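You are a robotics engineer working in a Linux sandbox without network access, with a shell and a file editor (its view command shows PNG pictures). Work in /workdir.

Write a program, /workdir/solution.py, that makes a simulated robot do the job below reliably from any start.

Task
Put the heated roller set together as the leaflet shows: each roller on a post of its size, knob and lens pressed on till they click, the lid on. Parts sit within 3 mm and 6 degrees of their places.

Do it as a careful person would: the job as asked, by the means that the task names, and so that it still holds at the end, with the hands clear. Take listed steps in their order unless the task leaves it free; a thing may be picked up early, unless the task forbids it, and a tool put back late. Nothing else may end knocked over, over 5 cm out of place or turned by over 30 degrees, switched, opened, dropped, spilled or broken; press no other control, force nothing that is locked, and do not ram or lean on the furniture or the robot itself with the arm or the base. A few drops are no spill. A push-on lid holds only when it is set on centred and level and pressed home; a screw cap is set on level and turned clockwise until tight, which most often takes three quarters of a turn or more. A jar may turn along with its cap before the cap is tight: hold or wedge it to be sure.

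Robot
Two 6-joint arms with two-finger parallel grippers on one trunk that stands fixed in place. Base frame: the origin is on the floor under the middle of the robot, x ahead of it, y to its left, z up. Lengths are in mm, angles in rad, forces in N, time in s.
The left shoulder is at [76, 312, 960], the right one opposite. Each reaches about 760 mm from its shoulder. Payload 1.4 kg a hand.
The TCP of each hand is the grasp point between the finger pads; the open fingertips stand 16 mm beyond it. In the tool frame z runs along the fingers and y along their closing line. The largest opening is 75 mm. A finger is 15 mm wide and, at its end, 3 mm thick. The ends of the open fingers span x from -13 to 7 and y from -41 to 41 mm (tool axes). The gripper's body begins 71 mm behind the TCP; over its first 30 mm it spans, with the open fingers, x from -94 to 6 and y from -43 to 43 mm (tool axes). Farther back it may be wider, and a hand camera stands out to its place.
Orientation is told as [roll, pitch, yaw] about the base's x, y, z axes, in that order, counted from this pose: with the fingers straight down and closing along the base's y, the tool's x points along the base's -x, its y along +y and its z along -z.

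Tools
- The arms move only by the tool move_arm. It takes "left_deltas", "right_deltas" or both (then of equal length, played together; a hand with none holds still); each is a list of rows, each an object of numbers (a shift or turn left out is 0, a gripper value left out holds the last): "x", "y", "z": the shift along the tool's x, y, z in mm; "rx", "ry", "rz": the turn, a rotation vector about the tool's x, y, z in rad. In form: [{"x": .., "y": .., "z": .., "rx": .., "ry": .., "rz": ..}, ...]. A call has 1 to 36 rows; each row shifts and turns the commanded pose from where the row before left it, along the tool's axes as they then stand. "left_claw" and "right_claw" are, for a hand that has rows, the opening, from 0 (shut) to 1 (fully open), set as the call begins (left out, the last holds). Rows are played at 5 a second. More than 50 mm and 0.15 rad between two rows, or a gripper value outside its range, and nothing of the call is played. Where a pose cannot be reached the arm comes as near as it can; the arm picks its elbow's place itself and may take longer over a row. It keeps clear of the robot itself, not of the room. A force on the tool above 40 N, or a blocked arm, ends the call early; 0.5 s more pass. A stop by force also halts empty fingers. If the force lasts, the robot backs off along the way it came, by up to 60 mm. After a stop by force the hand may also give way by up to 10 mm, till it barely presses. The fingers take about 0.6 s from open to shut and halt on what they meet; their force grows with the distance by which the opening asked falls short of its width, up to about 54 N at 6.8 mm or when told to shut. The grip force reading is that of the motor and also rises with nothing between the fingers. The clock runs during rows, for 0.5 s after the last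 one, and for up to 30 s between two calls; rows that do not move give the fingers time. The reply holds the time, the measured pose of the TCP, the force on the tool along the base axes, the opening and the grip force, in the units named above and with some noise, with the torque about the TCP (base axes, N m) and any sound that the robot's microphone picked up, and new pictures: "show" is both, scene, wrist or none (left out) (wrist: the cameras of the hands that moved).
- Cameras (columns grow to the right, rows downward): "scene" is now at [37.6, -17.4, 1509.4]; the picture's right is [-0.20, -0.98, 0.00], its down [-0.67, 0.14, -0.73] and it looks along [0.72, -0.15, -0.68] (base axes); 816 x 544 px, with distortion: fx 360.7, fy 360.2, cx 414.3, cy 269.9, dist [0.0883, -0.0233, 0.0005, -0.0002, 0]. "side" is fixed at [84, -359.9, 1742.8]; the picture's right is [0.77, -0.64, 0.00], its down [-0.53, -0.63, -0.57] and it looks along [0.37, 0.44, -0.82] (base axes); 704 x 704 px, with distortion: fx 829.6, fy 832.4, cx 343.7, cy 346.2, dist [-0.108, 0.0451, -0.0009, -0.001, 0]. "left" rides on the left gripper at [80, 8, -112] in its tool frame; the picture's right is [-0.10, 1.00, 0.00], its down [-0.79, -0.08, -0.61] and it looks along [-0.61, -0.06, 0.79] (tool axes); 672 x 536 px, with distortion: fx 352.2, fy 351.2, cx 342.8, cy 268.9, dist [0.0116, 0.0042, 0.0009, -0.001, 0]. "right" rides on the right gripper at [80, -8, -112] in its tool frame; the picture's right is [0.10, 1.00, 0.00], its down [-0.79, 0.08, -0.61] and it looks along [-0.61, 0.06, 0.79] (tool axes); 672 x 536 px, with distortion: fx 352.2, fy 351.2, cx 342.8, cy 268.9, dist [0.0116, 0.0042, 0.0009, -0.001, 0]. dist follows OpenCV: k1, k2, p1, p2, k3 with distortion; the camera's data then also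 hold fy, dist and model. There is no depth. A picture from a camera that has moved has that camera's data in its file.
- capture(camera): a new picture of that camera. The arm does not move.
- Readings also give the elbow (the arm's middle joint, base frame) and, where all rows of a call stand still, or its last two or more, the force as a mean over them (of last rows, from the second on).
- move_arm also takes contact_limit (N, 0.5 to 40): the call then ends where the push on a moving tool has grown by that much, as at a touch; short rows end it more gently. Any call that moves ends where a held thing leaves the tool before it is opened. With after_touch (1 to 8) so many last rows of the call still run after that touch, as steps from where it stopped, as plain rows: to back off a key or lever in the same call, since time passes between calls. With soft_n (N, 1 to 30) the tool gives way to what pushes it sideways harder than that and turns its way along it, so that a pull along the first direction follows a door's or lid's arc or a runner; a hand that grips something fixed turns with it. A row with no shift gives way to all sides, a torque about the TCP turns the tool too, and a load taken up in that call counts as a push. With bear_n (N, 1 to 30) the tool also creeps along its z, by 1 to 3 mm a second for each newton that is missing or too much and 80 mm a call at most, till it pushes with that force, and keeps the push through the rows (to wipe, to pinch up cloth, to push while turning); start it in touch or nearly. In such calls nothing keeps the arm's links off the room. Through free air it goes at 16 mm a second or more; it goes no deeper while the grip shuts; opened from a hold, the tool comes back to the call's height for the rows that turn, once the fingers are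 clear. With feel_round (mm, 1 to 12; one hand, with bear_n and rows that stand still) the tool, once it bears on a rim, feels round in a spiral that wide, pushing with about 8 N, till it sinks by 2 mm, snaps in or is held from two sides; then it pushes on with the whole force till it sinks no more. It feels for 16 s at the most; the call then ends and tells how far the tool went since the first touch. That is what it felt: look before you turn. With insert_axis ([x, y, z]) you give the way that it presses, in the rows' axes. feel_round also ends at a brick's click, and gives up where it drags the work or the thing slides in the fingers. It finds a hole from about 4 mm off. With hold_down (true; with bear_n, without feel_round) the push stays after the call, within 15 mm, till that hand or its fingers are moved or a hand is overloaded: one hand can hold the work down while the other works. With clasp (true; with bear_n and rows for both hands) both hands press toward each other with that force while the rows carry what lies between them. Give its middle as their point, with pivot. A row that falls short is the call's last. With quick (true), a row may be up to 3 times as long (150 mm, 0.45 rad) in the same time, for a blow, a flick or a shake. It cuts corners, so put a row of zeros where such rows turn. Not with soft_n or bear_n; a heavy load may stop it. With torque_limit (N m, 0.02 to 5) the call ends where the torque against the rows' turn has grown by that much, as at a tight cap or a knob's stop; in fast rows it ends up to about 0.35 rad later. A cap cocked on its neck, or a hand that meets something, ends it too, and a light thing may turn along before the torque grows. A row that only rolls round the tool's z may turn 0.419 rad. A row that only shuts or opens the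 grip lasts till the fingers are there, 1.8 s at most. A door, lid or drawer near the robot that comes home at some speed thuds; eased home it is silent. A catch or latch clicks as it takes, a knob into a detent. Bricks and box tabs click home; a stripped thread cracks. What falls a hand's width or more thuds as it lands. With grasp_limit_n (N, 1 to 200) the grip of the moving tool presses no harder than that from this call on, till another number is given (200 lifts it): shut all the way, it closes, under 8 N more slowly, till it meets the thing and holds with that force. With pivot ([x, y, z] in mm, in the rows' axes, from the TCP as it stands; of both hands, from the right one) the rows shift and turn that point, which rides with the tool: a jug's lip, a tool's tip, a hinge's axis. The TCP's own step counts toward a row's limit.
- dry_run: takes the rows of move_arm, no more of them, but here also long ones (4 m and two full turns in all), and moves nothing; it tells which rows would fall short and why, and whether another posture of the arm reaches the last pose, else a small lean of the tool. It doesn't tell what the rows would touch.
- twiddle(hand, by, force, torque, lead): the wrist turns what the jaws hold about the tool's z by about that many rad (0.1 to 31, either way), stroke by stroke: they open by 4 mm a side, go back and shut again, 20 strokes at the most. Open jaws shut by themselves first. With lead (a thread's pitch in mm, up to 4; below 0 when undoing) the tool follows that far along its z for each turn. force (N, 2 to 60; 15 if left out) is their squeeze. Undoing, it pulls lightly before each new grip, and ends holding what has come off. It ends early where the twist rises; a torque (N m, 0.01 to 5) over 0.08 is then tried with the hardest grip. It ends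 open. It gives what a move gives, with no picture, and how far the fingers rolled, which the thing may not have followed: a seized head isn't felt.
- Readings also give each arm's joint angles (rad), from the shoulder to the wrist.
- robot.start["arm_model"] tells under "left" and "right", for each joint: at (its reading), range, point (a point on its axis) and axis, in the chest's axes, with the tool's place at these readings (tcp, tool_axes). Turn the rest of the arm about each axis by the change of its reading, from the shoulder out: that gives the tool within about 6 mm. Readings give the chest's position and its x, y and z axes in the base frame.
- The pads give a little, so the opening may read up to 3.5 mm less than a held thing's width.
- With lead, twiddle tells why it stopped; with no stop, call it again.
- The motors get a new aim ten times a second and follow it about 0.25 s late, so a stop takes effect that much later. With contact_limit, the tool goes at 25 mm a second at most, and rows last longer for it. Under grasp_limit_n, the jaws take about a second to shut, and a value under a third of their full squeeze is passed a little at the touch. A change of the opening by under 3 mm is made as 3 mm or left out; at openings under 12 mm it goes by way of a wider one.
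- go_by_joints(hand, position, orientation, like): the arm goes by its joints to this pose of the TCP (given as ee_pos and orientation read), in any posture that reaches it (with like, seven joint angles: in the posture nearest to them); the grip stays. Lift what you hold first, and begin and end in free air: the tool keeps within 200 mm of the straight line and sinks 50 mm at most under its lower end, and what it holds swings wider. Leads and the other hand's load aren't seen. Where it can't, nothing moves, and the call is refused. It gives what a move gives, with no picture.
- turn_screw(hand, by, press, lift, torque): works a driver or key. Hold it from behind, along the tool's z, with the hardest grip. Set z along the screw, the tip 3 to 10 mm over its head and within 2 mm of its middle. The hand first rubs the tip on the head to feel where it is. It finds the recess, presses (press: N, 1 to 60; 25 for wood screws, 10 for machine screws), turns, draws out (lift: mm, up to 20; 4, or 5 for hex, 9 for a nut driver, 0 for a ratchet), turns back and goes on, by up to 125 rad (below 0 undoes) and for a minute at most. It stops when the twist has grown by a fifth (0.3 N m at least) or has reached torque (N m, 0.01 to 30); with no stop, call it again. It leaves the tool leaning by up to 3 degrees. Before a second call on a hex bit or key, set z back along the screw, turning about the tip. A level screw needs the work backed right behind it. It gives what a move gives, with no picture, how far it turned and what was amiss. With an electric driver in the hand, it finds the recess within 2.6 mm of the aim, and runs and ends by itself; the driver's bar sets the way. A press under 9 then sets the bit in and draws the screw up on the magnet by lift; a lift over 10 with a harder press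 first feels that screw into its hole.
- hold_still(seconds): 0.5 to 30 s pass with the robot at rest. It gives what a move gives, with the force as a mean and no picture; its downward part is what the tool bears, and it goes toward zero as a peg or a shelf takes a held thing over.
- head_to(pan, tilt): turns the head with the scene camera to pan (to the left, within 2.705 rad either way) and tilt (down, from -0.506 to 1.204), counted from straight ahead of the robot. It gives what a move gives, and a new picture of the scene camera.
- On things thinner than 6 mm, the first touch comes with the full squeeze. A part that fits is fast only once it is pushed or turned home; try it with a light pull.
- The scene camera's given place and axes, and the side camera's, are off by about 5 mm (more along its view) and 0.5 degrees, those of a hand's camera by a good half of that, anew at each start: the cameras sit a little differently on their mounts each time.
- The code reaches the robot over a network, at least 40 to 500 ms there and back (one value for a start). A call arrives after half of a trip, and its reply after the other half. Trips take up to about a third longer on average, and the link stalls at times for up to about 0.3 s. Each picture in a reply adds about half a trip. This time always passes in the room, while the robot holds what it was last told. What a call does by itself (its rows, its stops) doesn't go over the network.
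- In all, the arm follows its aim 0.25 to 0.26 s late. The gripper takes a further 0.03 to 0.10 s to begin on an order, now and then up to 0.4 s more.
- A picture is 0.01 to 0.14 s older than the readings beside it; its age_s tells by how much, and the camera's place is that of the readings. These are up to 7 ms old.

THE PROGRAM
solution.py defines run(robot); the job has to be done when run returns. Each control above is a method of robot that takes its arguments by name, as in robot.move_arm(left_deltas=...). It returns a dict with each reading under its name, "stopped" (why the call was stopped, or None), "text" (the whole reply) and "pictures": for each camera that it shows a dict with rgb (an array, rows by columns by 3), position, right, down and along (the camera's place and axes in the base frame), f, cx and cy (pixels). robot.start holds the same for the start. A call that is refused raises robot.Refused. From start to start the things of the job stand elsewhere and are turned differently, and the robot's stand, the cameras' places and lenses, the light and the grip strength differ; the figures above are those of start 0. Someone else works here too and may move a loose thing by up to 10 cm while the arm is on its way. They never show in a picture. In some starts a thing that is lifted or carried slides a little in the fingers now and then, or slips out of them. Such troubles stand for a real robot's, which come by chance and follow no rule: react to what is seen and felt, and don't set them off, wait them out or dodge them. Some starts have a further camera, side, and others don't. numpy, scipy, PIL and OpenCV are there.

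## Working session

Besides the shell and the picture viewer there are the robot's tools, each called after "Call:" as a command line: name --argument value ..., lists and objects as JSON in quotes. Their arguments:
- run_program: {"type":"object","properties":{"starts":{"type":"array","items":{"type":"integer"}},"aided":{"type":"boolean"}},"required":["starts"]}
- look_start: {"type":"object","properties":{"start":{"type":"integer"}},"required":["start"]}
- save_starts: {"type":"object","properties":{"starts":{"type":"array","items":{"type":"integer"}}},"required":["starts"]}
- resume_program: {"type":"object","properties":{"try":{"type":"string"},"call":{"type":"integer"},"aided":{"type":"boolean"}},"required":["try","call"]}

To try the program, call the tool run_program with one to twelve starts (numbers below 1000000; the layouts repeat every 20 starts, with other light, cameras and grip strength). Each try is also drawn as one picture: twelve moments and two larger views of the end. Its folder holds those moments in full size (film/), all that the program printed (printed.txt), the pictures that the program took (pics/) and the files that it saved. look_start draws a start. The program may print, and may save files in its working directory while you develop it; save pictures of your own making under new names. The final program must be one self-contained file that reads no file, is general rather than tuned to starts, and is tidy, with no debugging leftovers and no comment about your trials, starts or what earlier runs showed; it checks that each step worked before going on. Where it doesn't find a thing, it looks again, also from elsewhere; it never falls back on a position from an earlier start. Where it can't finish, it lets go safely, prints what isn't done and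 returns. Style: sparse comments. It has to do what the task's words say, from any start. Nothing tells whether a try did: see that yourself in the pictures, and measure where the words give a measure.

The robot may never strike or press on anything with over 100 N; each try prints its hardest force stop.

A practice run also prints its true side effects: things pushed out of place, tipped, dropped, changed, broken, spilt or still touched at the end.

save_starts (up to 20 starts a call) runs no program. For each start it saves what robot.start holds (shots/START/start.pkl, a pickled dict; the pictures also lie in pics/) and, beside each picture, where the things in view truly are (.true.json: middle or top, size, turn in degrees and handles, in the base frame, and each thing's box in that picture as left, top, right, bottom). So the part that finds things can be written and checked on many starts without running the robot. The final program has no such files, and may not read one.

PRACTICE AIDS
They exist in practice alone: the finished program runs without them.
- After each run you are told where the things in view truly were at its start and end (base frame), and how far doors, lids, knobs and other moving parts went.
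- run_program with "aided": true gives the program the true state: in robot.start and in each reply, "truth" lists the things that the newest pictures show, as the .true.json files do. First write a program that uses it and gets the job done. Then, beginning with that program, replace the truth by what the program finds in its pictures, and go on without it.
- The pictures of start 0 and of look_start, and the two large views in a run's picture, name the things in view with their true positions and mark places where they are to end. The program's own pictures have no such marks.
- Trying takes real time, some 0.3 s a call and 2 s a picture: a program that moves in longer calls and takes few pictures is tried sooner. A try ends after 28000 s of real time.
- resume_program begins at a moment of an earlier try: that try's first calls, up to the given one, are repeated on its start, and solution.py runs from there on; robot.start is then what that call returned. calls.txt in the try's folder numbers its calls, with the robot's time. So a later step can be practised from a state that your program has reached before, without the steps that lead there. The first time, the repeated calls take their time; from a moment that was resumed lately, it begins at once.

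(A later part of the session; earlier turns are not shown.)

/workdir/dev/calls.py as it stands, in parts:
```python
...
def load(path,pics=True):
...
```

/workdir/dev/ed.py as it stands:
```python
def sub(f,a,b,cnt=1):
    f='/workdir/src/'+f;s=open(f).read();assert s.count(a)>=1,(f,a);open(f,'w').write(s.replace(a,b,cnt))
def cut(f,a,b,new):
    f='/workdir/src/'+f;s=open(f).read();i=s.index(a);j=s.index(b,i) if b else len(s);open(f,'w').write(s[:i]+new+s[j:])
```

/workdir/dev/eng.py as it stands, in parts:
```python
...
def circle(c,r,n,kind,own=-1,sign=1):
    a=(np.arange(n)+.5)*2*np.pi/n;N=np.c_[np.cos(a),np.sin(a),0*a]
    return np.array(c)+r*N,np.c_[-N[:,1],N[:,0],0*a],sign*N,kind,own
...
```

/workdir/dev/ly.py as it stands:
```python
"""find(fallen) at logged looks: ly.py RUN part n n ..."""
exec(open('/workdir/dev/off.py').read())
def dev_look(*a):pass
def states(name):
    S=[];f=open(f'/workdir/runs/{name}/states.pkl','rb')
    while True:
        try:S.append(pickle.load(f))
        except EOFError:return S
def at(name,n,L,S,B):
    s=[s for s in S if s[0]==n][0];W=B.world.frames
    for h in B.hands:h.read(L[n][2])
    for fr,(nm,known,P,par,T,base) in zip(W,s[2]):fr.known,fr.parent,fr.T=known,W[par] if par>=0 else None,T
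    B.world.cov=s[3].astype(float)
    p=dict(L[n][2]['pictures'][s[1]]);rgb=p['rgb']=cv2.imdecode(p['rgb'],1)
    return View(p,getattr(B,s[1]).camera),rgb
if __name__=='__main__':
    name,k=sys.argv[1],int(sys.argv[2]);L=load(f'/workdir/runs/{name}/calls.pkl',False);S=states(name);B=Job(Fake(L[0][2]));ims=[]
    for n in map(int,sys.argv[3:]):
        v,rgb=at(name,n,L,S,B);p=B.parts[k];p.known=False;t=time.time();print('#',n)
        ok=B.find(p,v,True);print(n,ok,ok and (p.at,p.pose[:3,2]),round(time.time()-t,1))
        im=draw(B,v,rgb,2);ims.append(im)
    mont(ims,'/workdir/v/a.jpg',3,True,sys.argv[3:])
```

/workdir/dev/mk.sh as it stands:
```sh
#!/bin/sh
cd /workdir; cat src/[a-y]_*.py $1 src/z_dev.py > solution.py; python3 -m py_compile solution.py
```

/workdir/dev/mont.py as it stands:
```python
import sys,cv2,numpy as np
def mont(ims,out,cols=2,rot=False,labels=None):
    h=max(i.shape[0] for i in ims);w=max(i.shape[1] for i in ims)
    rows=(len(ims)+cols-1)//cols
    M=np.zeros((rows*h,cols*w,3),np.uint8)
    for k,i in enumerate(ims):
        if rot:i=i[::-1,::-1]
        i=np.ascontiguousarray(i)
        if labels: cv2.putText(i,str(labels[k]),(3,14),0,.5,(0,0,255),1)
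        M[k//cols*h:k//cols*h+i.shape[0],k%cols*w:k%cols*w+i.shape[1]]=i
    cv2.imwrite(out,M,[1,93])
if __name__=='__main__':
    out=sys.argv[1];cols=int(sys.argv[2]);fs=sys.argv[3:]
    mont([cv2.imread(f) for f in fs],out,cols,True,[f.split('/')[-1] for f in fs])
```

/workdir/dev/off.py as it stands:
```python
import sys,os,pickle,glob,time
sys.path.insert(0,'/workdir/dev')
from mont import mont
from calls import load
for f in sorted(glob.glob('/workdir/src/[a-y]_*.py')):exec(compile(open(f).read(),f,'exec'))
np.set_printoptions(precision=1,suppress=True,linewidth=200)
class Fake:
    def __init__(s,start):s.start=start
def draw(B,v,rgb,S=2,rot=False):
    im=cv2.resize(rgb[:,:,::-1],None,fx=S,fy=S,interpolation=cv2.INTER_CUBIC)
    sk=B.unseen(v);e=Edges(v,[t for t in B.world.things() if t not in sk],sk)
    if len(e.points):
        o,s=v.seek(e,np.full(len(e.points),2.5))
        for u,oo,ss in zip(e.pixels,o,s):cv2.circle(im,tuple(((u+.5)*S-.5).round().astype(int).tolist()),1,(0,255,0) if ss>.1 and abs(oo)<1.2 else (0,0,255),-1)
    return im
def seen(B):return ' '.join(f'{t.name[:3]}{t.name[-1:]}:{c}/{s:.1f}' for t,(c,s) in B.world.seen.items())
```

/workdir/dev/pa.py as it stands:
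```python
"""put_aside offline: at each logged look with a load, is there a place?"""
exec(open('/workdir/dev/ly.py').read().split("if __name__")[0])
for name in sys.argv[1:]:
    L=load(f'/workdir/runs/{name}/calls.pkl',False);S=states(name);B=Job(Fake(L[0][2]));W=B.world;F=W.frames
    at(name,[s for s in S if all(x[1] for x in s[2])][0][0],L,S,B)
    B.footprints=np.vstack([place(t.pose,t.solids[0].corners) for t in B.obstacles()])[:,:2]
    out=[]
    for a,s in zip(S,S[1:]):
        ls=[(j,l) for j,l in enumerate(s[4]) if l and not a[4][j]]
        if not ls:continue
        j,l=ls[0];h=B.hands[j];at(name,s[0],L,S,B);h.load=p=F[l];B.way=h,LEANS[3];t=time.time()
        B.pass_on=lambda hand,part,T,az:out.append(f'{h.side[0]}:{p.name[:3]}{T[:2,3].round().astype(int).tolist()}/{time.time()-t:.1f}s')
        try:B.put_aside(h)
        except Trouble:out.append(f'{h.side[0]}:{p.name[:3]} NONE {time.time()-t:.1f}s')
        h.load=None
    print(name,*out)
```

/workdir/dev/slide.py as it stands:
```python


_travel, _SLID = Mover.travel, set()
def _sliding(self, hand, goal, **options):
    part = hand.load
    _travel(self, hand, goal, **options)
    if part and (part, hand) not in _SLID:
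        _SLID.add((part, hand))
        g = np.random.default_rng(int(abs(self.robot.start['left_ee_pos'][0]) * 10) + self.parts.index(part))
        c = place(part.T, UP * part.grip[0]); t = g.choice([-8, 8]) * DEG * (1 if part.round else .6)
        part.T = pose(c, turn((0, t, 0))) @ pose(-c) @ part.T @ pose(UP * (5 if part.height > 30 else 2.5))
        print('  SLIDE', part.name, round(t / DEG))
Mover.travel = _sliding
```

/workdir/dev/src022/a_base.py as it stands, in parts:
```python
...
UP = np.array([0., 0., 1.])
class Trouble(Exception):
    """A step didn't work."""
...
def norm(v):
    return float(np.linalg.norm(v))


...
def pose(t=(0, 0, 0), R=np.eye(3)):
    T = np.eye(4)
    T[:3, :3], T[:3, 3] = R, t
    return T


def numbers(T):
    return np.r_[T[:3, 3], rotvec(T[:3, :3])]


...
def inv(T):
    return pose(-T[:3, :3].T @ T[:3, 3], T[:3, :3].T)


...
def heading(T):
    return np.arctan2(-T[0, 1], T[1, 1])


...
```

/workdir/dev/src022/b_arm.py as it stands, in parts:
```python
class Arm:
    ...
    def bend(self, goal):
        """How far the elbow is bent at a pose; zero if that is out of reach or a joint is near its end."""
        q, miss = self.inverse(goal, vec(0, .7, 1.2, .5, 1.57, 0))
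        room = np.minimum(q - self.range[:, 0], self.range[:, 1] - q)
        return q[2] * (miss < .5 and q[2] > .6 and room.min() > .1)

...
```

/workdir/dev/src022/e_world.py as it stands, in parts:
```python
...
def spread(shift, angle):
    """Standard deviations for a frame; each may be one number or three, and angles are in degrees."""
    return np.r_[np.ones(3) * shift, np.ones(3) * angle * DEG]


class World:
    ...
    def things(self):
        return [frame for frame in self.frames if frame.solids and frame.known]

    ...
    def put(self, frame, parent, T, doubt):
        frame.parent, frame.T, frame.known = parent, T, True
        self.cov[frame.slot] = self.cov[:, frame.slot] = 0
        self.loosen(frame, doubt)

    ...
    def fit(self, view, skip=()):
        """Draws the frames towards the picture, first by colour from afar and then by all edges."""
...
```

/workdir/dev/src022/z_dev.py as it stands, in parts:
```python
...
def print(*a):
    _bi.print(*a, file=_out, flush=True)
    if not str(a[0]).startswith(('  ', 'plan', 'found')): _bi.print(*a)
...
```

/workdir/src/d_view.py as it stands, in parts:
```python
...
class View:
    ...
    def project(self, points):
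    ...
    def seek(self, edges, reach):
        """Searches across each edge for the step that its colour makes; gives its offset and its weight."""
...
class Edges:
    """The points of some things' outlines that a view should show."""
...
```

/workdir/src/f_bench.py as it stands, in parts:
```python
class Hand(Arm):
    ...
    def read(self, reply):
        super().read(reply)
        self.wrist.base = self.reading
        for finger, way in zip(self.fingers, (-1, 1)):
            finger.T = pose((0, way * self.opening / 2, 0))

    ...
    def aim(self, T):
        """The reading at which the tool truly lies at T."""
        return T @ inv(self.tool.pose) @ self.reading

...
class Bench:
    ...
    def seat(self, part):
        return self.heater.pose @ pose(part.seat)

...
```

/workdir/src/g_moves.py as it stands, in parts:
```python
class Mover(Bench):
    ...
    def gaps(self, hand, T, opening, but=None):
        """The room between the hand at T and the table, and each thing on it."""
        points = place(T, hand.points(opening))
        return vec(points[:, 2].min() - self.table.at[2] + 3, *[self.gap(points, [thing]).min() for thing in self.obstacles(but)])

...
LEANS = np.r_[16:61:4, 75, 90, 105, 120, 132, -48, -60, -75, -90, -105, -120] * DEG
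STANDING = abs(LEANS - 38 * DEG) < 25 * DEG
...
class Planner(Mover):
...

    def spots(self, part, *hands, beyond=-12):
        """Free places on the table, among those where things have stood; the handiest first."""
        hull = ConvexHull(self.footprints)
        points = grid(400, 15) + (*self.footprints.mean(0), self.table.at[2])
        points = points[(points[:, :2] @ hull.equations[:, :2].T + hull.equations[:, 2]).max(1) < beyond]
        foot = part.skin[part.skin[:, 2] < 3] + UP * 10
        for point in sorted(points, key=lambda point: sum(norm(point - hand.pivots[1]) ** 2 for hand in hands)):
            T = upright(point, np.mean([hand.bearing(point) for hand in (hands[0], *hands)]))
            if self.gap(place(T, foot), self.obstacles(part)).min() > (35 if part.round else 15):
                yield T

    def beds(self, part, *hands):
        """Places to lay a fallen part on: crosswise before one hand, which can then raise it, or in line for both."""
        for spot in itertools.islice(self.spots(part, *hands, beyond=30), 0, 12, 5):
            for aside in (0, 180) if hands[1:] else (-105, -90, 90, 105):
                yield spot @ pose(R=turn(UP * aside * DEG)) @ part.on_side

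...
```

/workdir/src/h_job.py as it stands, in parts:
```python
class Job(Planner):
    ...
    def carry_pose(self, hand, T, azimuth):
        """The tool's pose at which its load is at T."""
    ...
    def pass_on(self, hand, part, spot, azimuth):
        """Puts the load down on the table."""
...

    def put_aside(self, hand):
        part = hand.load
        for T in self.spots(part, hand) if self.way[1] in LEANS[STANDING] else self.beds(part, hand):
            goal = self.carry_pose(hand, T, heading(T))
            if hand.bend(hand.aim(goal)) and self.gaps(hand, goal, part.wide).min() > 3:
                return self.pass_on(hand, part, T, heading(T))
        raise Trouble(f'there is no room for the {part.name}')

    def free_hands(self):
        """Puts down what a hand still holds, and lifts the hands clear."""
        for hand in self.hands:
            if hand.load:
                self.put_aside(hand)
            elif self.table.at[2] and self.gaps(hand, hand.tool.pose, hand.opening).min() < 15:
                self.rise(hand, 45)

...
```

```bash
cd /workdir; python3 - <<'EOF'
exec(open('dev/ed.py').read())
sub('g_moves.py','def spots(self, part, *hands, beyond=-12):','def spots(self, part, *hands, beyond=-12, room=35):')
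sub('g_moves.py','> (35 if part.round else 15):','> (room if part.round else 15):')
cut('h_job.py','    def put_aside(self, hand):','    def free_hands','''    def put_aside(self, hand):
        part, standing = hand.load, self.way[1] in LEANS[STANDING]
        for room in (35, 12):
            for T in self.spots(part, hand, beyond=5, room=room) if standing else self.beds(part, hand):
                goal = self.carry_pose(hand, T, heading(T))
                if hand.bend(hand.aim(goal)) and self.gaps(hand, goal, part.wide)[1:].min() > room / 4:
                    return self.pass_on(hand, part, T, heading(T))
        raise Trouble(f'there is no room for the {part.name}')

''')
EOF
python3 dev/pa.py 024_start9 014_start2{0,1,2,3,4,5,6,7,8,9}
```

```text
024_start9 l:lar[497, 202]/1.6s l:lar[497, 277]/1.6s l:med[497, 277]/0.0s
014_start20 l:lar[489, 191]/1.1s l:lar[489, 266]/0.0s l:med[489, 266]/0.0s l:med[489, 266]/0.0s l:sma[489, 266]/0.0s l:sma[489, 266]/0.0s l:pin[489, 266]/0.0s r:len[504, -214]/0.0s l:len[489, 266]/0.0s l:kno[489, 266]/0.0s r:lid[504, -214]/0.0s l:lid[489, -34]/0.5s
014_start21 l:lar[492, 194]/1.4s l:lar[492, 269]/0.0s l:med[492, 269]/0.0s l:med[492, 269]/0.0s l:sma[492, 269]/0.0s l:sma[492, 269]/0.0s l:pin[492, 269]/0.0s r:len[507, -211]/0.0s l:len[492, 269]/0.0s l:kno[492, 269]/0.0s r:lid[507, -211]/0.0s l:lid[492, -31]/0.3s l:lid[492, -31]/0.3s
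014_start22 l:lar[481, 192]/1.8s l:lar[481, 267]/0.0s l:med[481, 267]/0.0s l:med[481, 267]/0.0s l:sma[481, 267]/0.0s l:sma[481, 267]/0.0s l:pin[481, 267]/0.0s r:len[496, -213]/0.0s l:len[481, 267]/0.0s l:kno[481, 267]/0.0s r:lid[496, -213]/0.0s l:lid[496, -48]/0.7s
014_start23 l:lar[499, 281]/0.0s l:lar[499, 281]/0.0s l:med[499, 281]/0.0s l:med[499, 281]/0.0s l:sma[499, 281]/0.0s l:sma[499, 281]/0.0s l:pin[499, 281]/0.0s r:len[484, -199]/0.0s l:len[499, 281]/0.0s r:kno[484, -199]/0.0s l:kno[499, 281]/0.0s r:lid[484, -199]/0.0s l:lid[484, -49]/0.5s l:lid[484, -49]/0.5s
014_start24 l:lar[490, 257]/1.7s l:lar[490, 257]/0.0s l:med[490, 257]/0.0s l:med[490, 257]/0.0s l:sma[490, 257]/0.0s l:sma[490, 257]/0.0s r:pin[475, -208]/0.0s r:len[475, -208]/0.0s l:len[490, 257]/0.0s r:kno[475, -208]/0.0s r:lid[475, -208]/0.0s l:lid[475, -58]/0.6s
014_start25 l:lar[484, 202]/1.7s l:lar[484, 262]/0.0s l:med[484, 262]/0.0s l:med[484, 262]/0.0s l:sma[484, 262]/0.0s
014_start26 l:lar[478, 267]/0.0s l:lar[478, 267]/0.0s l:med[478, 267]/0.0s l:med[478, 267]/0.0s l:sma[478, 267]/0.0s l:sma[478, 267]/0.0s r:pin[493, -213]/0.0s r:len[493, -213]/0.0s l:len[478, 267]/0.0s r:kno[493, -213]/0.0s r:lid[493, -213]/0.0s l:lid[478, 267]/0.0s
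014_start27 l:lar[480, 259]/0.0s l:lar[480, 259]/0.0s l:med[480, 259]/0.0s l:med[480, 259]/0.0s l:sma[480, 259]/0.0s l:sma[480, 259]/0.0s l:pin[480, 259]/0.0s r:len[495, -221]/0.0s l:len[480, 259]/0.0s r:kno[495, -221]/0.0s r:lid[495, -221]/0.0s l:lid[480, -41]/0.6s
014_start28 l:lar[497, 201]/1.0s l:lar[497, 261]/0.0s l:med[497, 261]/0.0s l:med[497, 261]/0.0s l:sma[497, 261]/0.0s l:sma[497, 261]/0.0s r:pin[482, -204]/0.0s r:len[482, -204]/0.0s l:len[497, 261]/0.0s r:kno[482, -204]/0.0s r:lid[482, -204]/0.0s l:lid[482, -54]/0.3s
014_start29 l:lar[481, 205]/1.1s l:lar[481, 250]/0.0s l:med[481, 250]/0.0s l:med[481, 250]/0.0s l:sma[481, 250]/0.0s l:sma[481, 250]/0.0s l:pin[481, 250]/0.0s r:len[481, -185]/0.0s l:len[481, 250]/0.0s l:kno[481, 250]/0.0s r:lid[481, -185]/0.0s l:lid[481, -35]/0.4s
```

```bash
cd /workdir; sed -i 's/self.spots(part, hand, beyond=5, room=room)/self.spots(part, hand, room=room)/' src/h_job.py
python3 dev/pa.py 024_start9 014_start2{0,1,2,3,4,5,6,7,8,9} 014_start3{0,1} | sed 's/\/[0-9.]*s//g'
```

```text
024_start9 l:lar[512, 187] l:lar[512, 262] l:med[512, 262]
014_start20 l:lar[504, 191] l:lar[504, 251] l:med[504, 251] l:med[504, 251] l:sma[504, 251] l:sma[504, 251] l:pin[504, 71] r:len[519, -199] l:len[504, 251] l:kno[504, 251] r:lid[519, -199] l:lid[519, -64]
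014_start21 l:lar[507, 194] l:lar[507, 254] l:med[507, 254] l:med[507, 254] l:sma[507, 254] l:sma[507, 254] l:pin[507, 44] r:len[522, -196] l:len[507, 254] l:kno[507, 254] r:lid[522, -196] l:lid[522, -46] l:lid[522, -46]
014_start22 l:lar[496, 192] l:lar[496, 252] l:med[496, 252] l:med[496, 252] l:sma[496, 252] l:sma[496, 252] l:pin[511, 12] r:len[511, -198] l:len[496, 252] l:kno[496, 252] r:lid[511, -198] l:lid[511, -63]
014_start23 l:lar[514, 266] l:lar[514, 266] l:med[514, 41] l:med[514, 41] l:sma[514, 41] l:sma[514, 41] l:pin[514, 26] r:len[514, -199] l:len[514, 266] r:kno[514, -199] l:kno[514, 26] r:lid[514, -199] l:lid[514, -64] l:lid[514, -64]
014_start24 l:lar[505, 257] l:lar[505, 257] l:med[505, 257] l:med[505, 32] l:sma[505, 257] l:sma[505, 257] r:pin[490, -208] r:len[490, -208] l:len[505, 257] r:kno[490, -208] r:lid[490, -208] l:lid[490, -103]
014_start25 l:lar[514, 187] l:lar[514, 262] l:med[514, 22] l:med[514, 22] l:sma[514, 22]
014_start26 l:lar[493, 252] l:lar[493, 252] l:med[493, 252] l:med[493, 252] l:sma[493, 252] l:sma[493, 252] r:pin[508, -93] r:len[508, -198] l:len[493, 252] r:kno[508, -198] r:lid[508, -198] l:lid[508, -78]
014_start27 l:lar[495, 244] l:lar[495, 244] l:med[495, 244] l:med[495, 244] l:sma[495, 244] l:sma[495, 244] l:pin[510, 4] r:len[510, -206] l:len[495, 244] r:kno[510, -206] r:lid[510, -206] l:lid[510, -71]
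014_start28 l:lar[512, 186] l:lar[512, 261] l:med[512, 261] l:med[512, 261] l:sma[512, 261] l:sma[512, 261] r:pin[497, -189] r:len[497, -189] l:len[512, 261] r:kno[497, -189] r:lid[497, -189] l:lid[512, -69]
014_start29 l:lar[511, 190] l:lar[511, 265] l:med[511, 265] l:med[511, 265] l:sma[511, 40] l:sma[511, 40] l:pin[511, 10] r:len[511, -200] l:len[511, 40] l:kno[511, 25] r:lid[511, -200] l:lid[511, -65]
014_start30 l:lar[502, 188] l:lar[502, 248] l:med[502, 248] l:med[502, 248] l:sma[502, 248] l:sma[502, 248] l:pin[517, 8] r:len[517, -202] l:len[502, 248] l:kno[502, 248] r:lid[517, -202] l:lid[517, -67]
014_start31 l:lar[516, 191] l:lar[516, 266] l:med[516, 26] l:med[516, 26] l:sma[516, 41] l:sma[516, 41] l:pin[516, 11] l:len[516, 221] r:kno[516, -199] r:lid[516, -199] l:lid[516, -64]
```

```bash
cd /workdir; dev/mk.sh dev/slide.py
```

```text
(no output)
```

Call:
run_program --starts '[9,2,5,14]' --aided true

```text
start 9: the program ran to its end; ended at 577 s after 221 calls; force stops 0; side effects: none; picture: runs/025_start9/film.png
truly, at the start (base frame, mm): large roller middle [503.0, 257.0, 779.0], turned 180.0 degrees; large roller middle [503.0, 187.0, 779.0], turned 180.0 degrees; medium roller middle [503.0, 119.0, 779.0], turned 180.0 degrees; medium roller middle [503.0, 55.0, 779.0], turned 180.0 degrees; small roller middle [503.0, -45.0, 779.0], turned 180.0 degrees; small roller middle [503.0, -103.0, 779.0], turned 180.0 degrees; pin cup middle [503.0, -197.0, 774.0], turned 180.0 degrees; roller lid middle [661.0, -110.0, 793.0], turned -90.0 degrees; heat knob middle [553.0, -140.0, 757.0], turned 180.0 degrees; lamp lens middle [563.0, -200.0, 758.0], turned 180.0 degrees; green work board middle [575.0, 25.0, 744.0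], turned -90.0 degrees; roller heater middle [638.0, 160.0, 791.0], turned -90.0 degrees
truly, at the end (base frame, mm): large roller middle [624.0, 228.0, 815.0], turned 179.0 degrees; large roller middle [685.0, 228.0, 815.0], turned -172.0 degrees; medium roller middle [685.0, 178.0, 815.0], turned -158.0 degrees; medium roller middle [625.0, 178.0, 815.0], turned -152.0 degrees; small roller middle [685.0, 133.0, 815.0], turned -146.0 degrees; small roller middle [625.0, 134.0, 815.0], turned -143.0 degrees; pin cup middle [655.0, 89.0, 810.0], turned -106.0 degrees; roller lid middle [661.0, -110.0, 793.0], turned -90.0 degrees; heat knob middle [553.0, -140.0, 757.0], turned 180.0 degrees; lamp lens middle [563.0, -200.0, 758.0], turned 180.0 degrees; hair towel middle [576.0, 576.0, 763.0], its own corners [[556.0, 567.0, 745.0], [682.0, 479.0, 748.0], [667.0, 660.0, 745.0], [465.0, 712.0, 745.0]], 33% lying open
Trying again: no hand can take the pin cup to its place.
Trying again: no hand can take the pin cup to its place.
Trying again: no hand can take the pin cup to its place.
Trying again: no hand can take the pin cup to its place.
Trying again: no hand can take the pin cup to its place.
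Trying again: no hand can take the pin cup to its place.
Stopped: no hand can take the pin cup to its place.
Not done: pin cup, lens, knob, lid.
calls 221 clock 577.0 real 1151 cpu 177

start 2: the program ran to its end; ended at 762 s after 326 calls; force stops 0; side effects: none; picture: runs/025_start2/film.png
truly, at the start (base frame, mm): large roller middle [503.0, 257.0, 779.0], turned 180.0 degrees; large roller middle [503.0, 187.0, 779.0], turned 180.0 degrees; medium roller middle [503.0, 119.0, 779.0], turned 180.0 degrees; medium roller middle [503.0, 55.0, 779.0], turned 180.0 degrees; small roller middle [503.0, -45.0, 779.0], turned 180.0 degrees; small roller middle [503.0, -103.0, 779.0], turned 180.0 degrees; pin cup middle [503.0, -197.0, 774.0], turned 180.0 degrees; roller lid middle [661.0, -110.0, 793.0], turned -90.0 degrees; heat knob middle [553.0, -140.0, 757.0], turned 180.0 degrees; lamp lens middle [563.0, -200.0, 758.0], turned 180.0 degrees; hair towel middle [576.0, 576.0, 763.0], its own corners [[556.0, 567.0, 745.0], [682.0, 479.0, 748.0], [667.0, 660.0, 745.0], [465.0, 712.0, 745.0]], 33% lying open
truly, at the end (base frame, mm): large roller middle [624.0, 227.0, 815.0], turned 179.0 degrees; large roller middle [684.0, 228.0, 815.0], turned -171.0 degrees; medium roller middle [625.0, 178.0, 815.0], turned -159.0 degrees; medium roller middle [685.0, 178.0, 815.0], turned -151.0 degrees; small roller middle [684.0, 134.0, 815.0], turned -147.0 degrees; small roller middle [624.0, 134.0, 815.0], turned -144.0 degrees; pin cup middle [655.0, 90.0, 810.0], turned -107.0 degrees; roller lid middle [654.0, 161.0, 829.0], turned -90.0 degrees; heat knob middle [573.0, 100.0, 793.0], turned -162.0 degrees; lamp lens middle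 [573.0, 235.0, 794.0], turned -127.0 degrees; hair towel middle [576.0, 576.0, 763.0], its own corners [[556.0, 567.0, 745.0], [682.0, 479.0, 748.0], [667.0, 660.0, 745.0], [465.0, 712.0, 745.0]], 33% lying open
The roller set is put together.
calls 326 clock 761.6 real 1423 cpu 163

start 5: the program ran to its end; ended at 865 s after 339 calls; force stops 0; side effects: none; picture: runs/025_start5/film.png
truly, at the start (base frame, mm): large roller middle [503.0, 257.0, 779.0], turned 180.0 degrees; large roller middle [503.0, 187.0, 779.0], turned 180.0 degrees; medium roller middle [503.0, 119.0, 779.0], turned 180.0 degrees; medium roller middle [503.0, 55.0, 779.0], turned 180.0 degrees; small roller middle [503.0, -45.0, 779.0], turned 180.0 degrees; small roller middle [503.0, -103.0, 779.0], turned 180.0 degrees; pin cup middle [503.0, -197.0, 774.0], turned 180.0 degrees; roller lid middle [661.0, -110.0, 793.0], turned -90.0 degrees; heat knob middle [553.0, -140.0, 757.0], turned 180.0 degrees; lamp lens middle [563.0, -200.0, 758.0], turned 180.0 degrees; roller heater middle [638.0, 160.0, 791.0], turned -90.0 degrees; green work board middle [575.0, 25.0, 744.0], turned -90.0 degrees
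truly, at the end (base frame, mm): large roller middle [625.0, 227.0, 815.0], turned 178.0 degrees; large roller middle [684.0, 228.0, 815.0], turned -172.0 degrees; medium roller middle [625.0, 177.0, 815.0], turned -160.0 degrees; medium roller middle [684.0, 178.0, 815.0], turned -152.0 degrees; small roller middle [684.0, 133.0, 815.0], turned -150.0 degrees; small roller middle [625.0, 133.0, 815.0], turned -134.0 degrees; pin cup middle [655.0, 90.0, 810.0], turned -106.0 degrees; roller lid middle [655.0, 160.0, 829.0], turned -90.0 degrees; heat knob middle [574.0, 100.0, 793.0], turned -161.0 degrees; lamp lens middle [574.0, 235.0, 794.0], turned -132.0 degrees
The roller set is put together.
calls 339 clock 865.0 real 1530 cpu 152

start 14: the program ran to its end; ended at 795 s after 343 calls; force stops 0; side effects: none; picture: runs/025_start14/film.png
truly, at the start (base frame, mm): large roller middle [503.0, 257.0, 779.0], turned 180.0 degrees; large roller middle [503.0, 187.0, 779.0], turned 180.0 degrees; medium roller middle [503.0, 119.0, 779.0], turned 180.0 degrees; medium roller middle [503.0, 55.0, 779.0], turned 180.0 degrees; small roller middle [503.0, -45.0, 779.0], turned 180.0 degrees; small roller middle [503.0, -103.0, 779.0], turned 180.0 degrees; pin cup middle [503.0, -197.0, 774.0], turned 180.0 degrees; roller lid middle [661.0, -110.0, 793.0], turned -90.0 degrees; heat knob middle [553.0, -140.0, 757.0], turned 180.0 degrees; lamp lens middle [563.0, -200.0, 758.0], turned 180.0 degrees; hair towel middle [576.0, 576.0, 763.0], its own corners [[556.0, 567.0, 745.0], [682.0, 479.0, 748.0], [667.0, 660.0, 745.0], [465.0, 712.0, 745.0]], 33% lying open
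truly, at the end (base frame, mm): large roller middle [625.0, 227.0, 815.0], turned 179.0 degrees; large roller middle [684.0, 227.0, 815.0], turned -171.0 degrees; medium roller middle [684.0, 178.0, 815.0], turned -159.0 degrees; medium roller middle [625.0, 177.0, 815.0], turned -152.0 degrees; small roller middle [684.0, 134.0, 815.0], turned -147.0 degrees; small roller middle [624.0, 134.0, 815.0], turned -134.0 degrees; pin cup middle [655.0, 89.0, 810.0], turned -107.0 degrees; roller lid middle [654.0, 159.0, 829.0], turned -90.0 degrees; heat knob middle [573.0, 100.0, 793.0], turned -160.0 degrees; lamp lens middle [573.0, 235.0, 794.0], turned -132.0 degrees; hair towel middle [576.0, 576.0, 763.0], its own corners [[556.0, 567.0, 745.0], [682.0, 479.0, 748.0], [667.0, 660.0, 745.0], [465.0, 712.0, 745.0]], 33% lying open
The roller set is put together.
calls 343 clock 795.2 real 1464 cpu 152
```

```bash
cd /workdir; awk '/plan pin/,0' runs/025_start9/log.txt | cut -c1-220 | head -70; for s in 2 5 14 9; do echo $s; grep -c "threaded" runs/025_start$s/log.txt; grep -c "down " runs/025_start$s/log.txt; done
```

```text
plan pin cup left 4.7 [ 56.  -48.6  26.5] False
    look #177 l [ 9.9  8.6 -3.2 -3.7  0.8 -0.9] [1.3 0.6 0.4] pin:69/1.0 len:33/0.9 kno:19/1.0 lid:124/0.7
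    look #179 l [ 9.4  6.7 -3.2 -3.4  0.9 -0.7] [ 0.9 -1.4  0.3] pin:104/0.9 len:34/0.9 kno:41/0.7 lid:119/0.8
    align [-2.2 -3.9  3.7] None
    grasp miss [-0.6 -0.5  1.2]
    opening 36.4
    look #182 l [ 9.   6.4 -2.7 -3.1  1.  -0.6] [ 0.6 -1.5  1. ] pin:96/0.9 len:34/0.9 kno:67/0.6 lid:85/0.9
  SLIDE pin cup 8
     took slide_load 331 366
    look #184 l [ 1.  10.5 -3.1 -3.4 -1.8  0.2] [-0.8 -0.1 -1. ] lar:1/1.0 lar:9/1.0 med:26/0.8 med:81/0.9 sma:49/1.0 sma:95/0.8 pin:95/0.7 lid:34/0.4 | err [ 0.1  1.1 -0.4] tilt 3/1.7
    look #187 l [-1.4 13.1 -1.8 -3.8 -1.9 -0.1] [-2.6  2.4  0.5] lar:18/0.8 med:30/0.9 med:100/1.0 sma:41/0.8 sma:112/0.8 pin:96/0.7 lid:44/0.4 | err [-0.4  1.2 -0.1] tilt 2/0.7
    align [2.9 4.3 4.7] None
    look #189 l [-1.5 12.5 -1.4 -3.7 -2.  -0.1] [-2.5  1.9  0.9] lar:14/0.9 med:31/0.9 med:97/1.0 sma:39/0.9 sma:109/0.9 pin:96/0.7 lid:53/0.6 | err [-0.1  0.7 -0.1] tilt 2/0.9
    align [ 0.3 -1.3  1.7] None
    dipped [ -0.6  -0.1 -10.1]
    down [ 1.2  1.9 -0.4] [-0.1 -0.9] [-0.2  0.4  3.7]
    look #196 l [ 1.8 10.9 -1.1 -3.6 -1.9  0.1] [0.5 0.9 1.2] lar:1/0.0 lar:7/1.0 med:28/1.0 med:74/1.0 sma:42/0.9 sma:86/0.9 pin:62/0.4 lid:38/0.4
    look #199 r [-0.1  7.5 -0.2  0.5 -0.   0.4] [-0.2  0.6  0.7] hea:21/1.0 lar:32/0.8 lar:20/0.8 med:38/0.9 med:49/1.0 sma:49/0.8 sma:49/1.0 lid:153/1.0
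      try pin cup [650.2  99.2 783.3] False 24.0 0.79
      try pin cup [651.8 100.  783.1] False 26.0 0.77
      try pin cup [517.5 540.4 747.5] False 23.0 0.35
      try pin cup [606.6 526.9 747.5] False 24.0 0.42
      try pin cup [662.5 551.7 747.6] False 15.0 0.47
      try pin cup [636.7  90.  802.1] 33 37.0 0.73
      try pin cup [682.6 119.1 802.2] -148 36.0 0.58
      try pin cup [676.3 115.4 802.2] -148 36.0 0.75
      try pin cup [635.1  90.3 802.3] 31 37.0 0.68
      try pin cup [638.5  86.4 802.2] 41 36.0 0.56
      try pin cup [676.4 116.9 802.1] -144 36.0 0.67
    look #202 l [ 7.3  7.6 -3.  -3.5  0.4 -1.3] [-0.4 -0.2  0.1] hea:13/0.8 lar:50/0.7 lar:87/0.8 med:30/1.0 med:81/0.9 sma:22/0.9 sma:73/0.9 pin:26/0.1 len:4/1.0 kno:21/1.0 lid:168/0.8
      try pin cup [650.  100.  782.9] False 34.0 0.56
      try pin cup [647.2 101.3 783.2] False 37.0 0.46
      try pin cup [657.8  96.5 783.3] False 34.0 0.35
      try pin cup [731.7  71.3 747.6] False 17.0 0.14
      try pin cup [733.2  71.9 747.6] False 17.0 0.09
      try pin cup [638.6 104.  802.4] -21 52.0 0.37
      try pin cup [684.5  86.7 802.3] 158 51.0 0.39
      try pin cup [683.6  86.9 802.3] 158 51.0 0.35
      try pin cup [636.2 100.8 802.4] -15 52.0 0.37
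      try pin cup [680.7  85.9 802.3] 154 52.0 0.42
      try pin cup [636.7 106.8 802.4] -25 54.0 0.44
    look #204 l [ 4.9 10.5 -2.1 -3.8 -0.8 -0.9] [-0.5  0.9  0.2] hea:21/1.0 lar:33/0.8 lar:50/0.9 med:4/0.8 med:36/0.9 sma:33/0.5 sma:48/0.8 len:19/0.9 kno:22/1.0 lid:110/1.0
      try pin cup [649.5  99.6 782.8] False 19.0 0.32
      try pin cup [659.1  97.8 783.4] False 21.0 0.33
      try pin cup [735.8  83.7 747.7] False 11.0 0.07
      try pin cup [661.8  97.4 783.4] False 20.0 0.4
      try pin cup [738.9  83.  747.7] False 12.0 0.07
      try pin cup [681.5  92.5 802.2] 165 28.0 0.54
      try pin cup [633.9 105.2 802.3] -15 30.0 0.6
      try pin cup [636.5 104.3 802.2] -15 30.0 0.53
      try pin cup [695.5  88.  802.4] 164 27.0 0.52
      try pin cup [682.   94.5 802.3] 172 28.0 0.54
      try pin cup [632.8  99.2 802.4] -4 31.0 0.65
    look #207 r [ 0.7  5.8 -1.8  0.4 -0.5  0.3] [ 0.1  0.3 -0.4] hea:21/1.0 lar:6/0.5 lar:42/0.8 med:42/0.8 sma:18/0.8 pin:7/0.0 len:20/1.0 kno:22/1.0 lid:150/1.0
    seated? [-17.   -0.2  19. ] [56.8 -5.2] -5.2 (np.int64(7), np.float64(0.0))
    seated? [-17.   -0.2  19. ] [56.8 -5.2] -5.2 (np.int64(7), np.float64(0.0))
Trying again: no hand can take the pin cup to its place.
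    look #210 l [ 7.2  8.  -3.3 -3.7  0.3 -1.3] [-0.4 -0.2 -0.3] hea:9/0.8 lar:50/0.7 lar:82/0.8 med:35/0.9 med:77/0.9 sma:22/0.9 sma:65/0.9 pin:52/0.2 len:13/1.0 kno:26/0.9 lid:172/0.8
    seated? [-16.9  -0.2  19. ] [56.8 -5.2] -5.2 (np.int64(52), np.float64(0.17307692307692307))
    seated? [-16.9  -0.2  19. ] [56.8 -5.2] -5.2 (np.int64(52), np.float64(0.17307692307692307))
Trying again: no hand can take the pin cup to its place.
    look #212 l [ 7.   6.2 -3.2 -3.7  0.3 -1.2] [-0.6 -1.9 -0.4] hea:3/1.0 lar:50/0.6 lar:82/0.8 med:34/0.9 med:78/0.9 sma:21/0.9 sma:66/0.9 pin:54/0.2 len:18/0.9 kno:26/0.9 lid:169/0.9
    seated? [-16.9  -0.2  19. ] [56.8 -5.2] -5.2 (np.int64(54), np.float64(0.18518518518518517))
    seated? [-16.9  -0.2  19. ] [56.8 -5.2] -5.2 (np.int64(54), np.float64(0.18518518518518517))
Trying again: no hand can take the pin cup to its place.
    look #214 l [ 7.3  5.6 -3.1 -3.6  0.4 -1.1] [-0.5 -2.6 -0.4] hea:3/1.0 lar:50/0.7 lar:85/0.7 med:34/0.9 med:79/0.9 sma:20/0.8 sma:67/0.9 pin:55/0.2 len:19/1.0 kno:26/0.9 lid:169/0.8
    seated? [-16.9  -0.2  19. ] [56.8 -5.2] -5.2 (np.int64(55), np.float64(0.21818181818181817))
    seated? [-16.9  -0.2  19. ] [56.8 -5.2] -5.2 (np.int64(55), np.float64(0.21818181818181817))
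Trying again: no hand can take the pin cup to its place.
    look #216 l [ 7.2  4.8 -3.  -3.5  0.4 -1. ] [-0.5 -3.4 -0.3] hea:21/0.9 lar:48/0.7 lar:84/0.8 med:24/0.9 med:80/0.9 sma:15/0.8 sma:59/0.9 pin:55/0.2 len:19/0.9 kno:26/1.0 lid:147/0.8
2
6
12
5
7
13
14
7
13
9
10
11
```

```bash
cd /workdir; cat dev/m.py; python3 dev/m.py 025_start9 182 189 196 199 202 210
```

```text
import sys,cv2
sys.path.insert(0,'/workdir/dev')
from mont import mont
d=sys.argv[1];ns=sys.argv[2:]
ims=[cv2.imread(f'/workdir/runs/{d}/o{int(n):03d}.jpg') for n in ns]
ims=[i[:600,110:900] if i.shape[1]==1008 else i[::-1,::-1] for i in ims]
mont(ims,'/workdir/v/a.jpg',2,True,ns)
```

View /workdir/v/a.jpg

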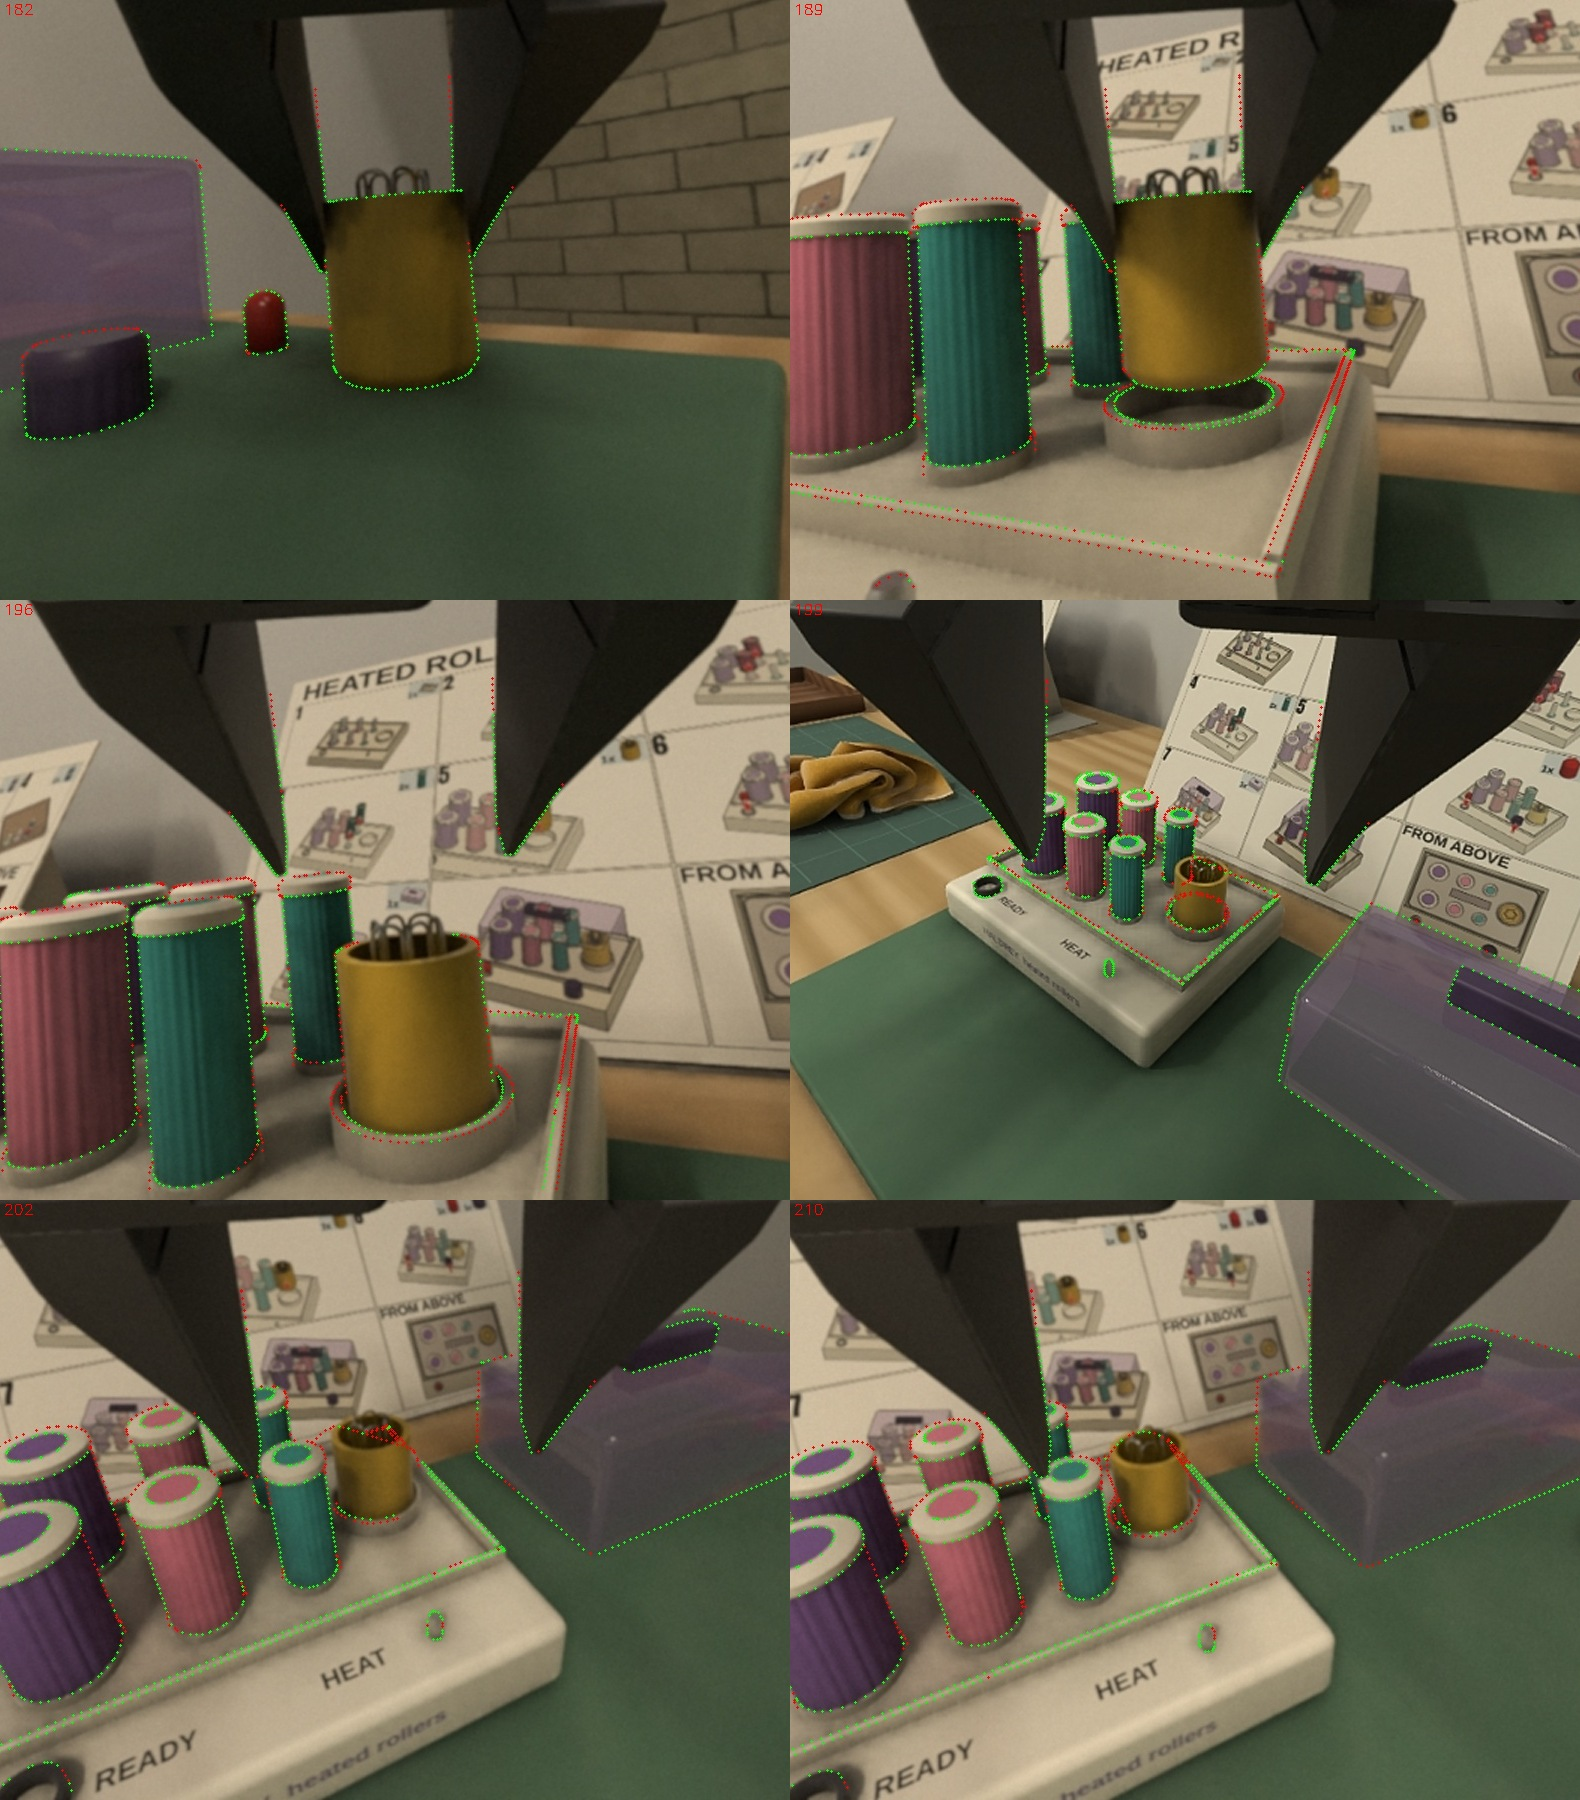

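```bash
cd /workdir; cat > dev/c1.py <<'EOF'
exec(open('/workdir/dev/ly.py').read().split("if __name__")[0])
ims=[];name=sys.argv[1];k=int(sys.argv[2])
L=load(f'/workdir/runs/{name}/calls.pkl',False);S=states(name);B=Job(Fake(L[0][2]));W=B.world;F=W.frames;p=B.parts[k]
for s in S:
    if s[0]<int(sys.argv[3]) and s[0]%5==0:at(name,s[0],L,S,B)
for n in map(int,sys.argv[3:]):
    v,rgb=at(name,n,L,S,B);W.put(p,B.heater,pose(p.seat),spread(1,1.5));W.fit(v,[t for t in W.things() if t is not p])
    print(n,W.seen.get(p),numbers(inv(B.seat(p))@p.pose)*np.r_[1,1,1,57,57,57],v.camera.casts[-1])
    e=Edges(v,[p],[t for t in W.things() if t is not p]);o,s=v.seek(e,np.full(len(e.points),2.5))
    print(np.c_[o,s*10].T)
    c=v.project(p.at+UP*22);r=int(45*v.focal[0]/norm(p.at-v.camera.at));Z=600/(2*r)
    M=np.array([[Z,0,300-Z*c[0]],[0,Z,300-Z*c[1]]]);im=cv2.warpAffine(rgb[:,:,::-1],M,(600,600),flags=cv2.INTER_CUBIC)
    for u,oo,ss in zip(e.pixels,o,s):cv2.circle(im,tuple((M@np.r_[u,1]).round().astype(int).tolist()),2,(0,255,0) if ss>.1 and abs(oo)<1.2 else (255,0,0) if ss>.1 else (0,0,255),-1)
    ims.append(im)
mont(ims,'/workdir/v/a.jpg',3,True,sys.argv[3:])
EOF
python3 dev/c1.py 025_start9 6 196 199 202 204 207 210
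```

```text
196 (np.int64(64), np.float64(0.3125)) [ 0.8 -0.2 -0.7 -1.4  0.5  0. ] [1.1 1.  0.9]
[[-4.  -3.3 -0.3  0.2  0.4 -3.  -1.8 -3.  -3.  -4.  -3.  -0.1 -0.7 -0.5  0.7 -0.1  0.  -3.   0.6 -3.  -3.  -1.1 -0.2 -3.  -3.  -3.  -0.4 -2.1 -2.6 -4.  -4.  -4.   0.  -1.5 -1.7 -1.4 -0.9 -0.2 -0.4
  -0.2 -0.3 -0.1 -0.   0.  -3.   0.2 -3.  -3.  -3.  -3.  -3.  -3.  -2.4 -1.9 -1.7 -1.9 -3.  -0.2 -0.2  2.4  2.2 -3.  -3.6  1.5]
 [ 0.   0.   8.5  8.6  8.5  0.   8.   0.   0.   0.   0.   4.7  6.2  5.3  0.8  2.7  2.5  0.   0.8  0.   0.   4.5  0.8  0.   0.   0.   0.1  1.3  2.9  0.   0.   0.   8.7  8.4  6.6  2.2  8.7  8.7  6.7
   3.8  6.2  2.6  2.8  3.4  0.   0.3  0.   0.   0.   0.   0.   0.   4.5  4.3  4.7  4.3  0.   2.4  1.3  2.3  2.6  0.   0.   0.2]]
199 (np.int64(24), np.float64(0.6666666666666666)) [ 0.2 -0.2  0.1  0.1  0.2 -0. ] [1.  1.  0.9]
[[ 0.2 -0.6 -0.1  0.1 -0.   0.  -3.   0.   0.1 -0.   0.1 -2.5 -2.4 -0.3  0.1  0.  -0.  -1.1 -0.5 -0.5 -3.  -3.3 -2.7 -3. ]
 [ 3.7  7.   8.2  8.3  8.1  6.6  0.   7.4  5.7  7.3  6.9  9.1  9.   4.8  0.5  1.2  1.5  5.7  5.5  4.1  0.   0.   9.1  0. ]]
202 (np.int64(34), np.float64(0.5588235294117647)) [ 0.2  0.5 -0.5  0.7 -0.2  0.1] [1.1 1.  0.8]
[[-1.6  0.4 -3.2  0.1 -1.  -0.8 -1.  -1.  -0.7 -0.4 -0.3 -0.3 -0.2  0.5  0.1  0.4 -2.5 -0.3 -2.6 -0.1 -0.5 -0.6 -1.  -1.8 -1.1 -3.  -3.  -3.  -3.  -3.  -3.  -3.6 -3.5 -0.7]
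 [ 8.2  2.9  0.   4.3  4.7  5.9  5.8  5.1  5.5  6.1  6.6  6.   5.9  5.3  4.3  6.8  8.2  7.1  8.3  0.6  2.1  1.2  6.3  5.4  0.2  0.   0.   0.   0.   0.   0.   0.   0.   1.4]]
204 (np.int64(19), np.float64(0.3157894736842105)) [-0.3 -0.1 -0.6  0.3 -0.4 -0. ] [1.1 1.  0.9]
[[-1.8 -4.  -1.2 -1.3 -1.  -0.1 -4.  -3.4 -2.1 -1.2 -1.8 -2.   0.1 -0.3 -0.3 -4.  -0.4 -4.  -2.6]
 [ 8.1  0.   5.3  5.5  5.4  5.   0.   0.   7.9  8.2  8.3  8.3  4.5  5.5  7.4  0.   2.3  0.   7.9]]
207 None [0. 0. 0. 0. 0. 0.] [1.1 1.  0.9]Traceback (most recent call last):
  File "/workdir/dev/c1.py", line 9, in <module>
    e=Edges(v,[p],[t for t in W.things() if t is not p]);o,s=v.seek(e,np.full(len(e.points),2.5))
                                                             ~~~~~~^^^^^^^^^^^^^^^^^^^^^^^^^^^^^^
  File "/workdir/src/d_view.py", line 96, in seek
    steps = np.arange(-np.ceil(reach.max()) - 3, np.ceil(reach.max()) + 3.1, .5)
                               ~~~~~~~~~^^
    return umr_maximum(a, axis, None, out, keepdims, initial, where)
ValueError: zero-size array to reduction operation maximum which has no identity
```

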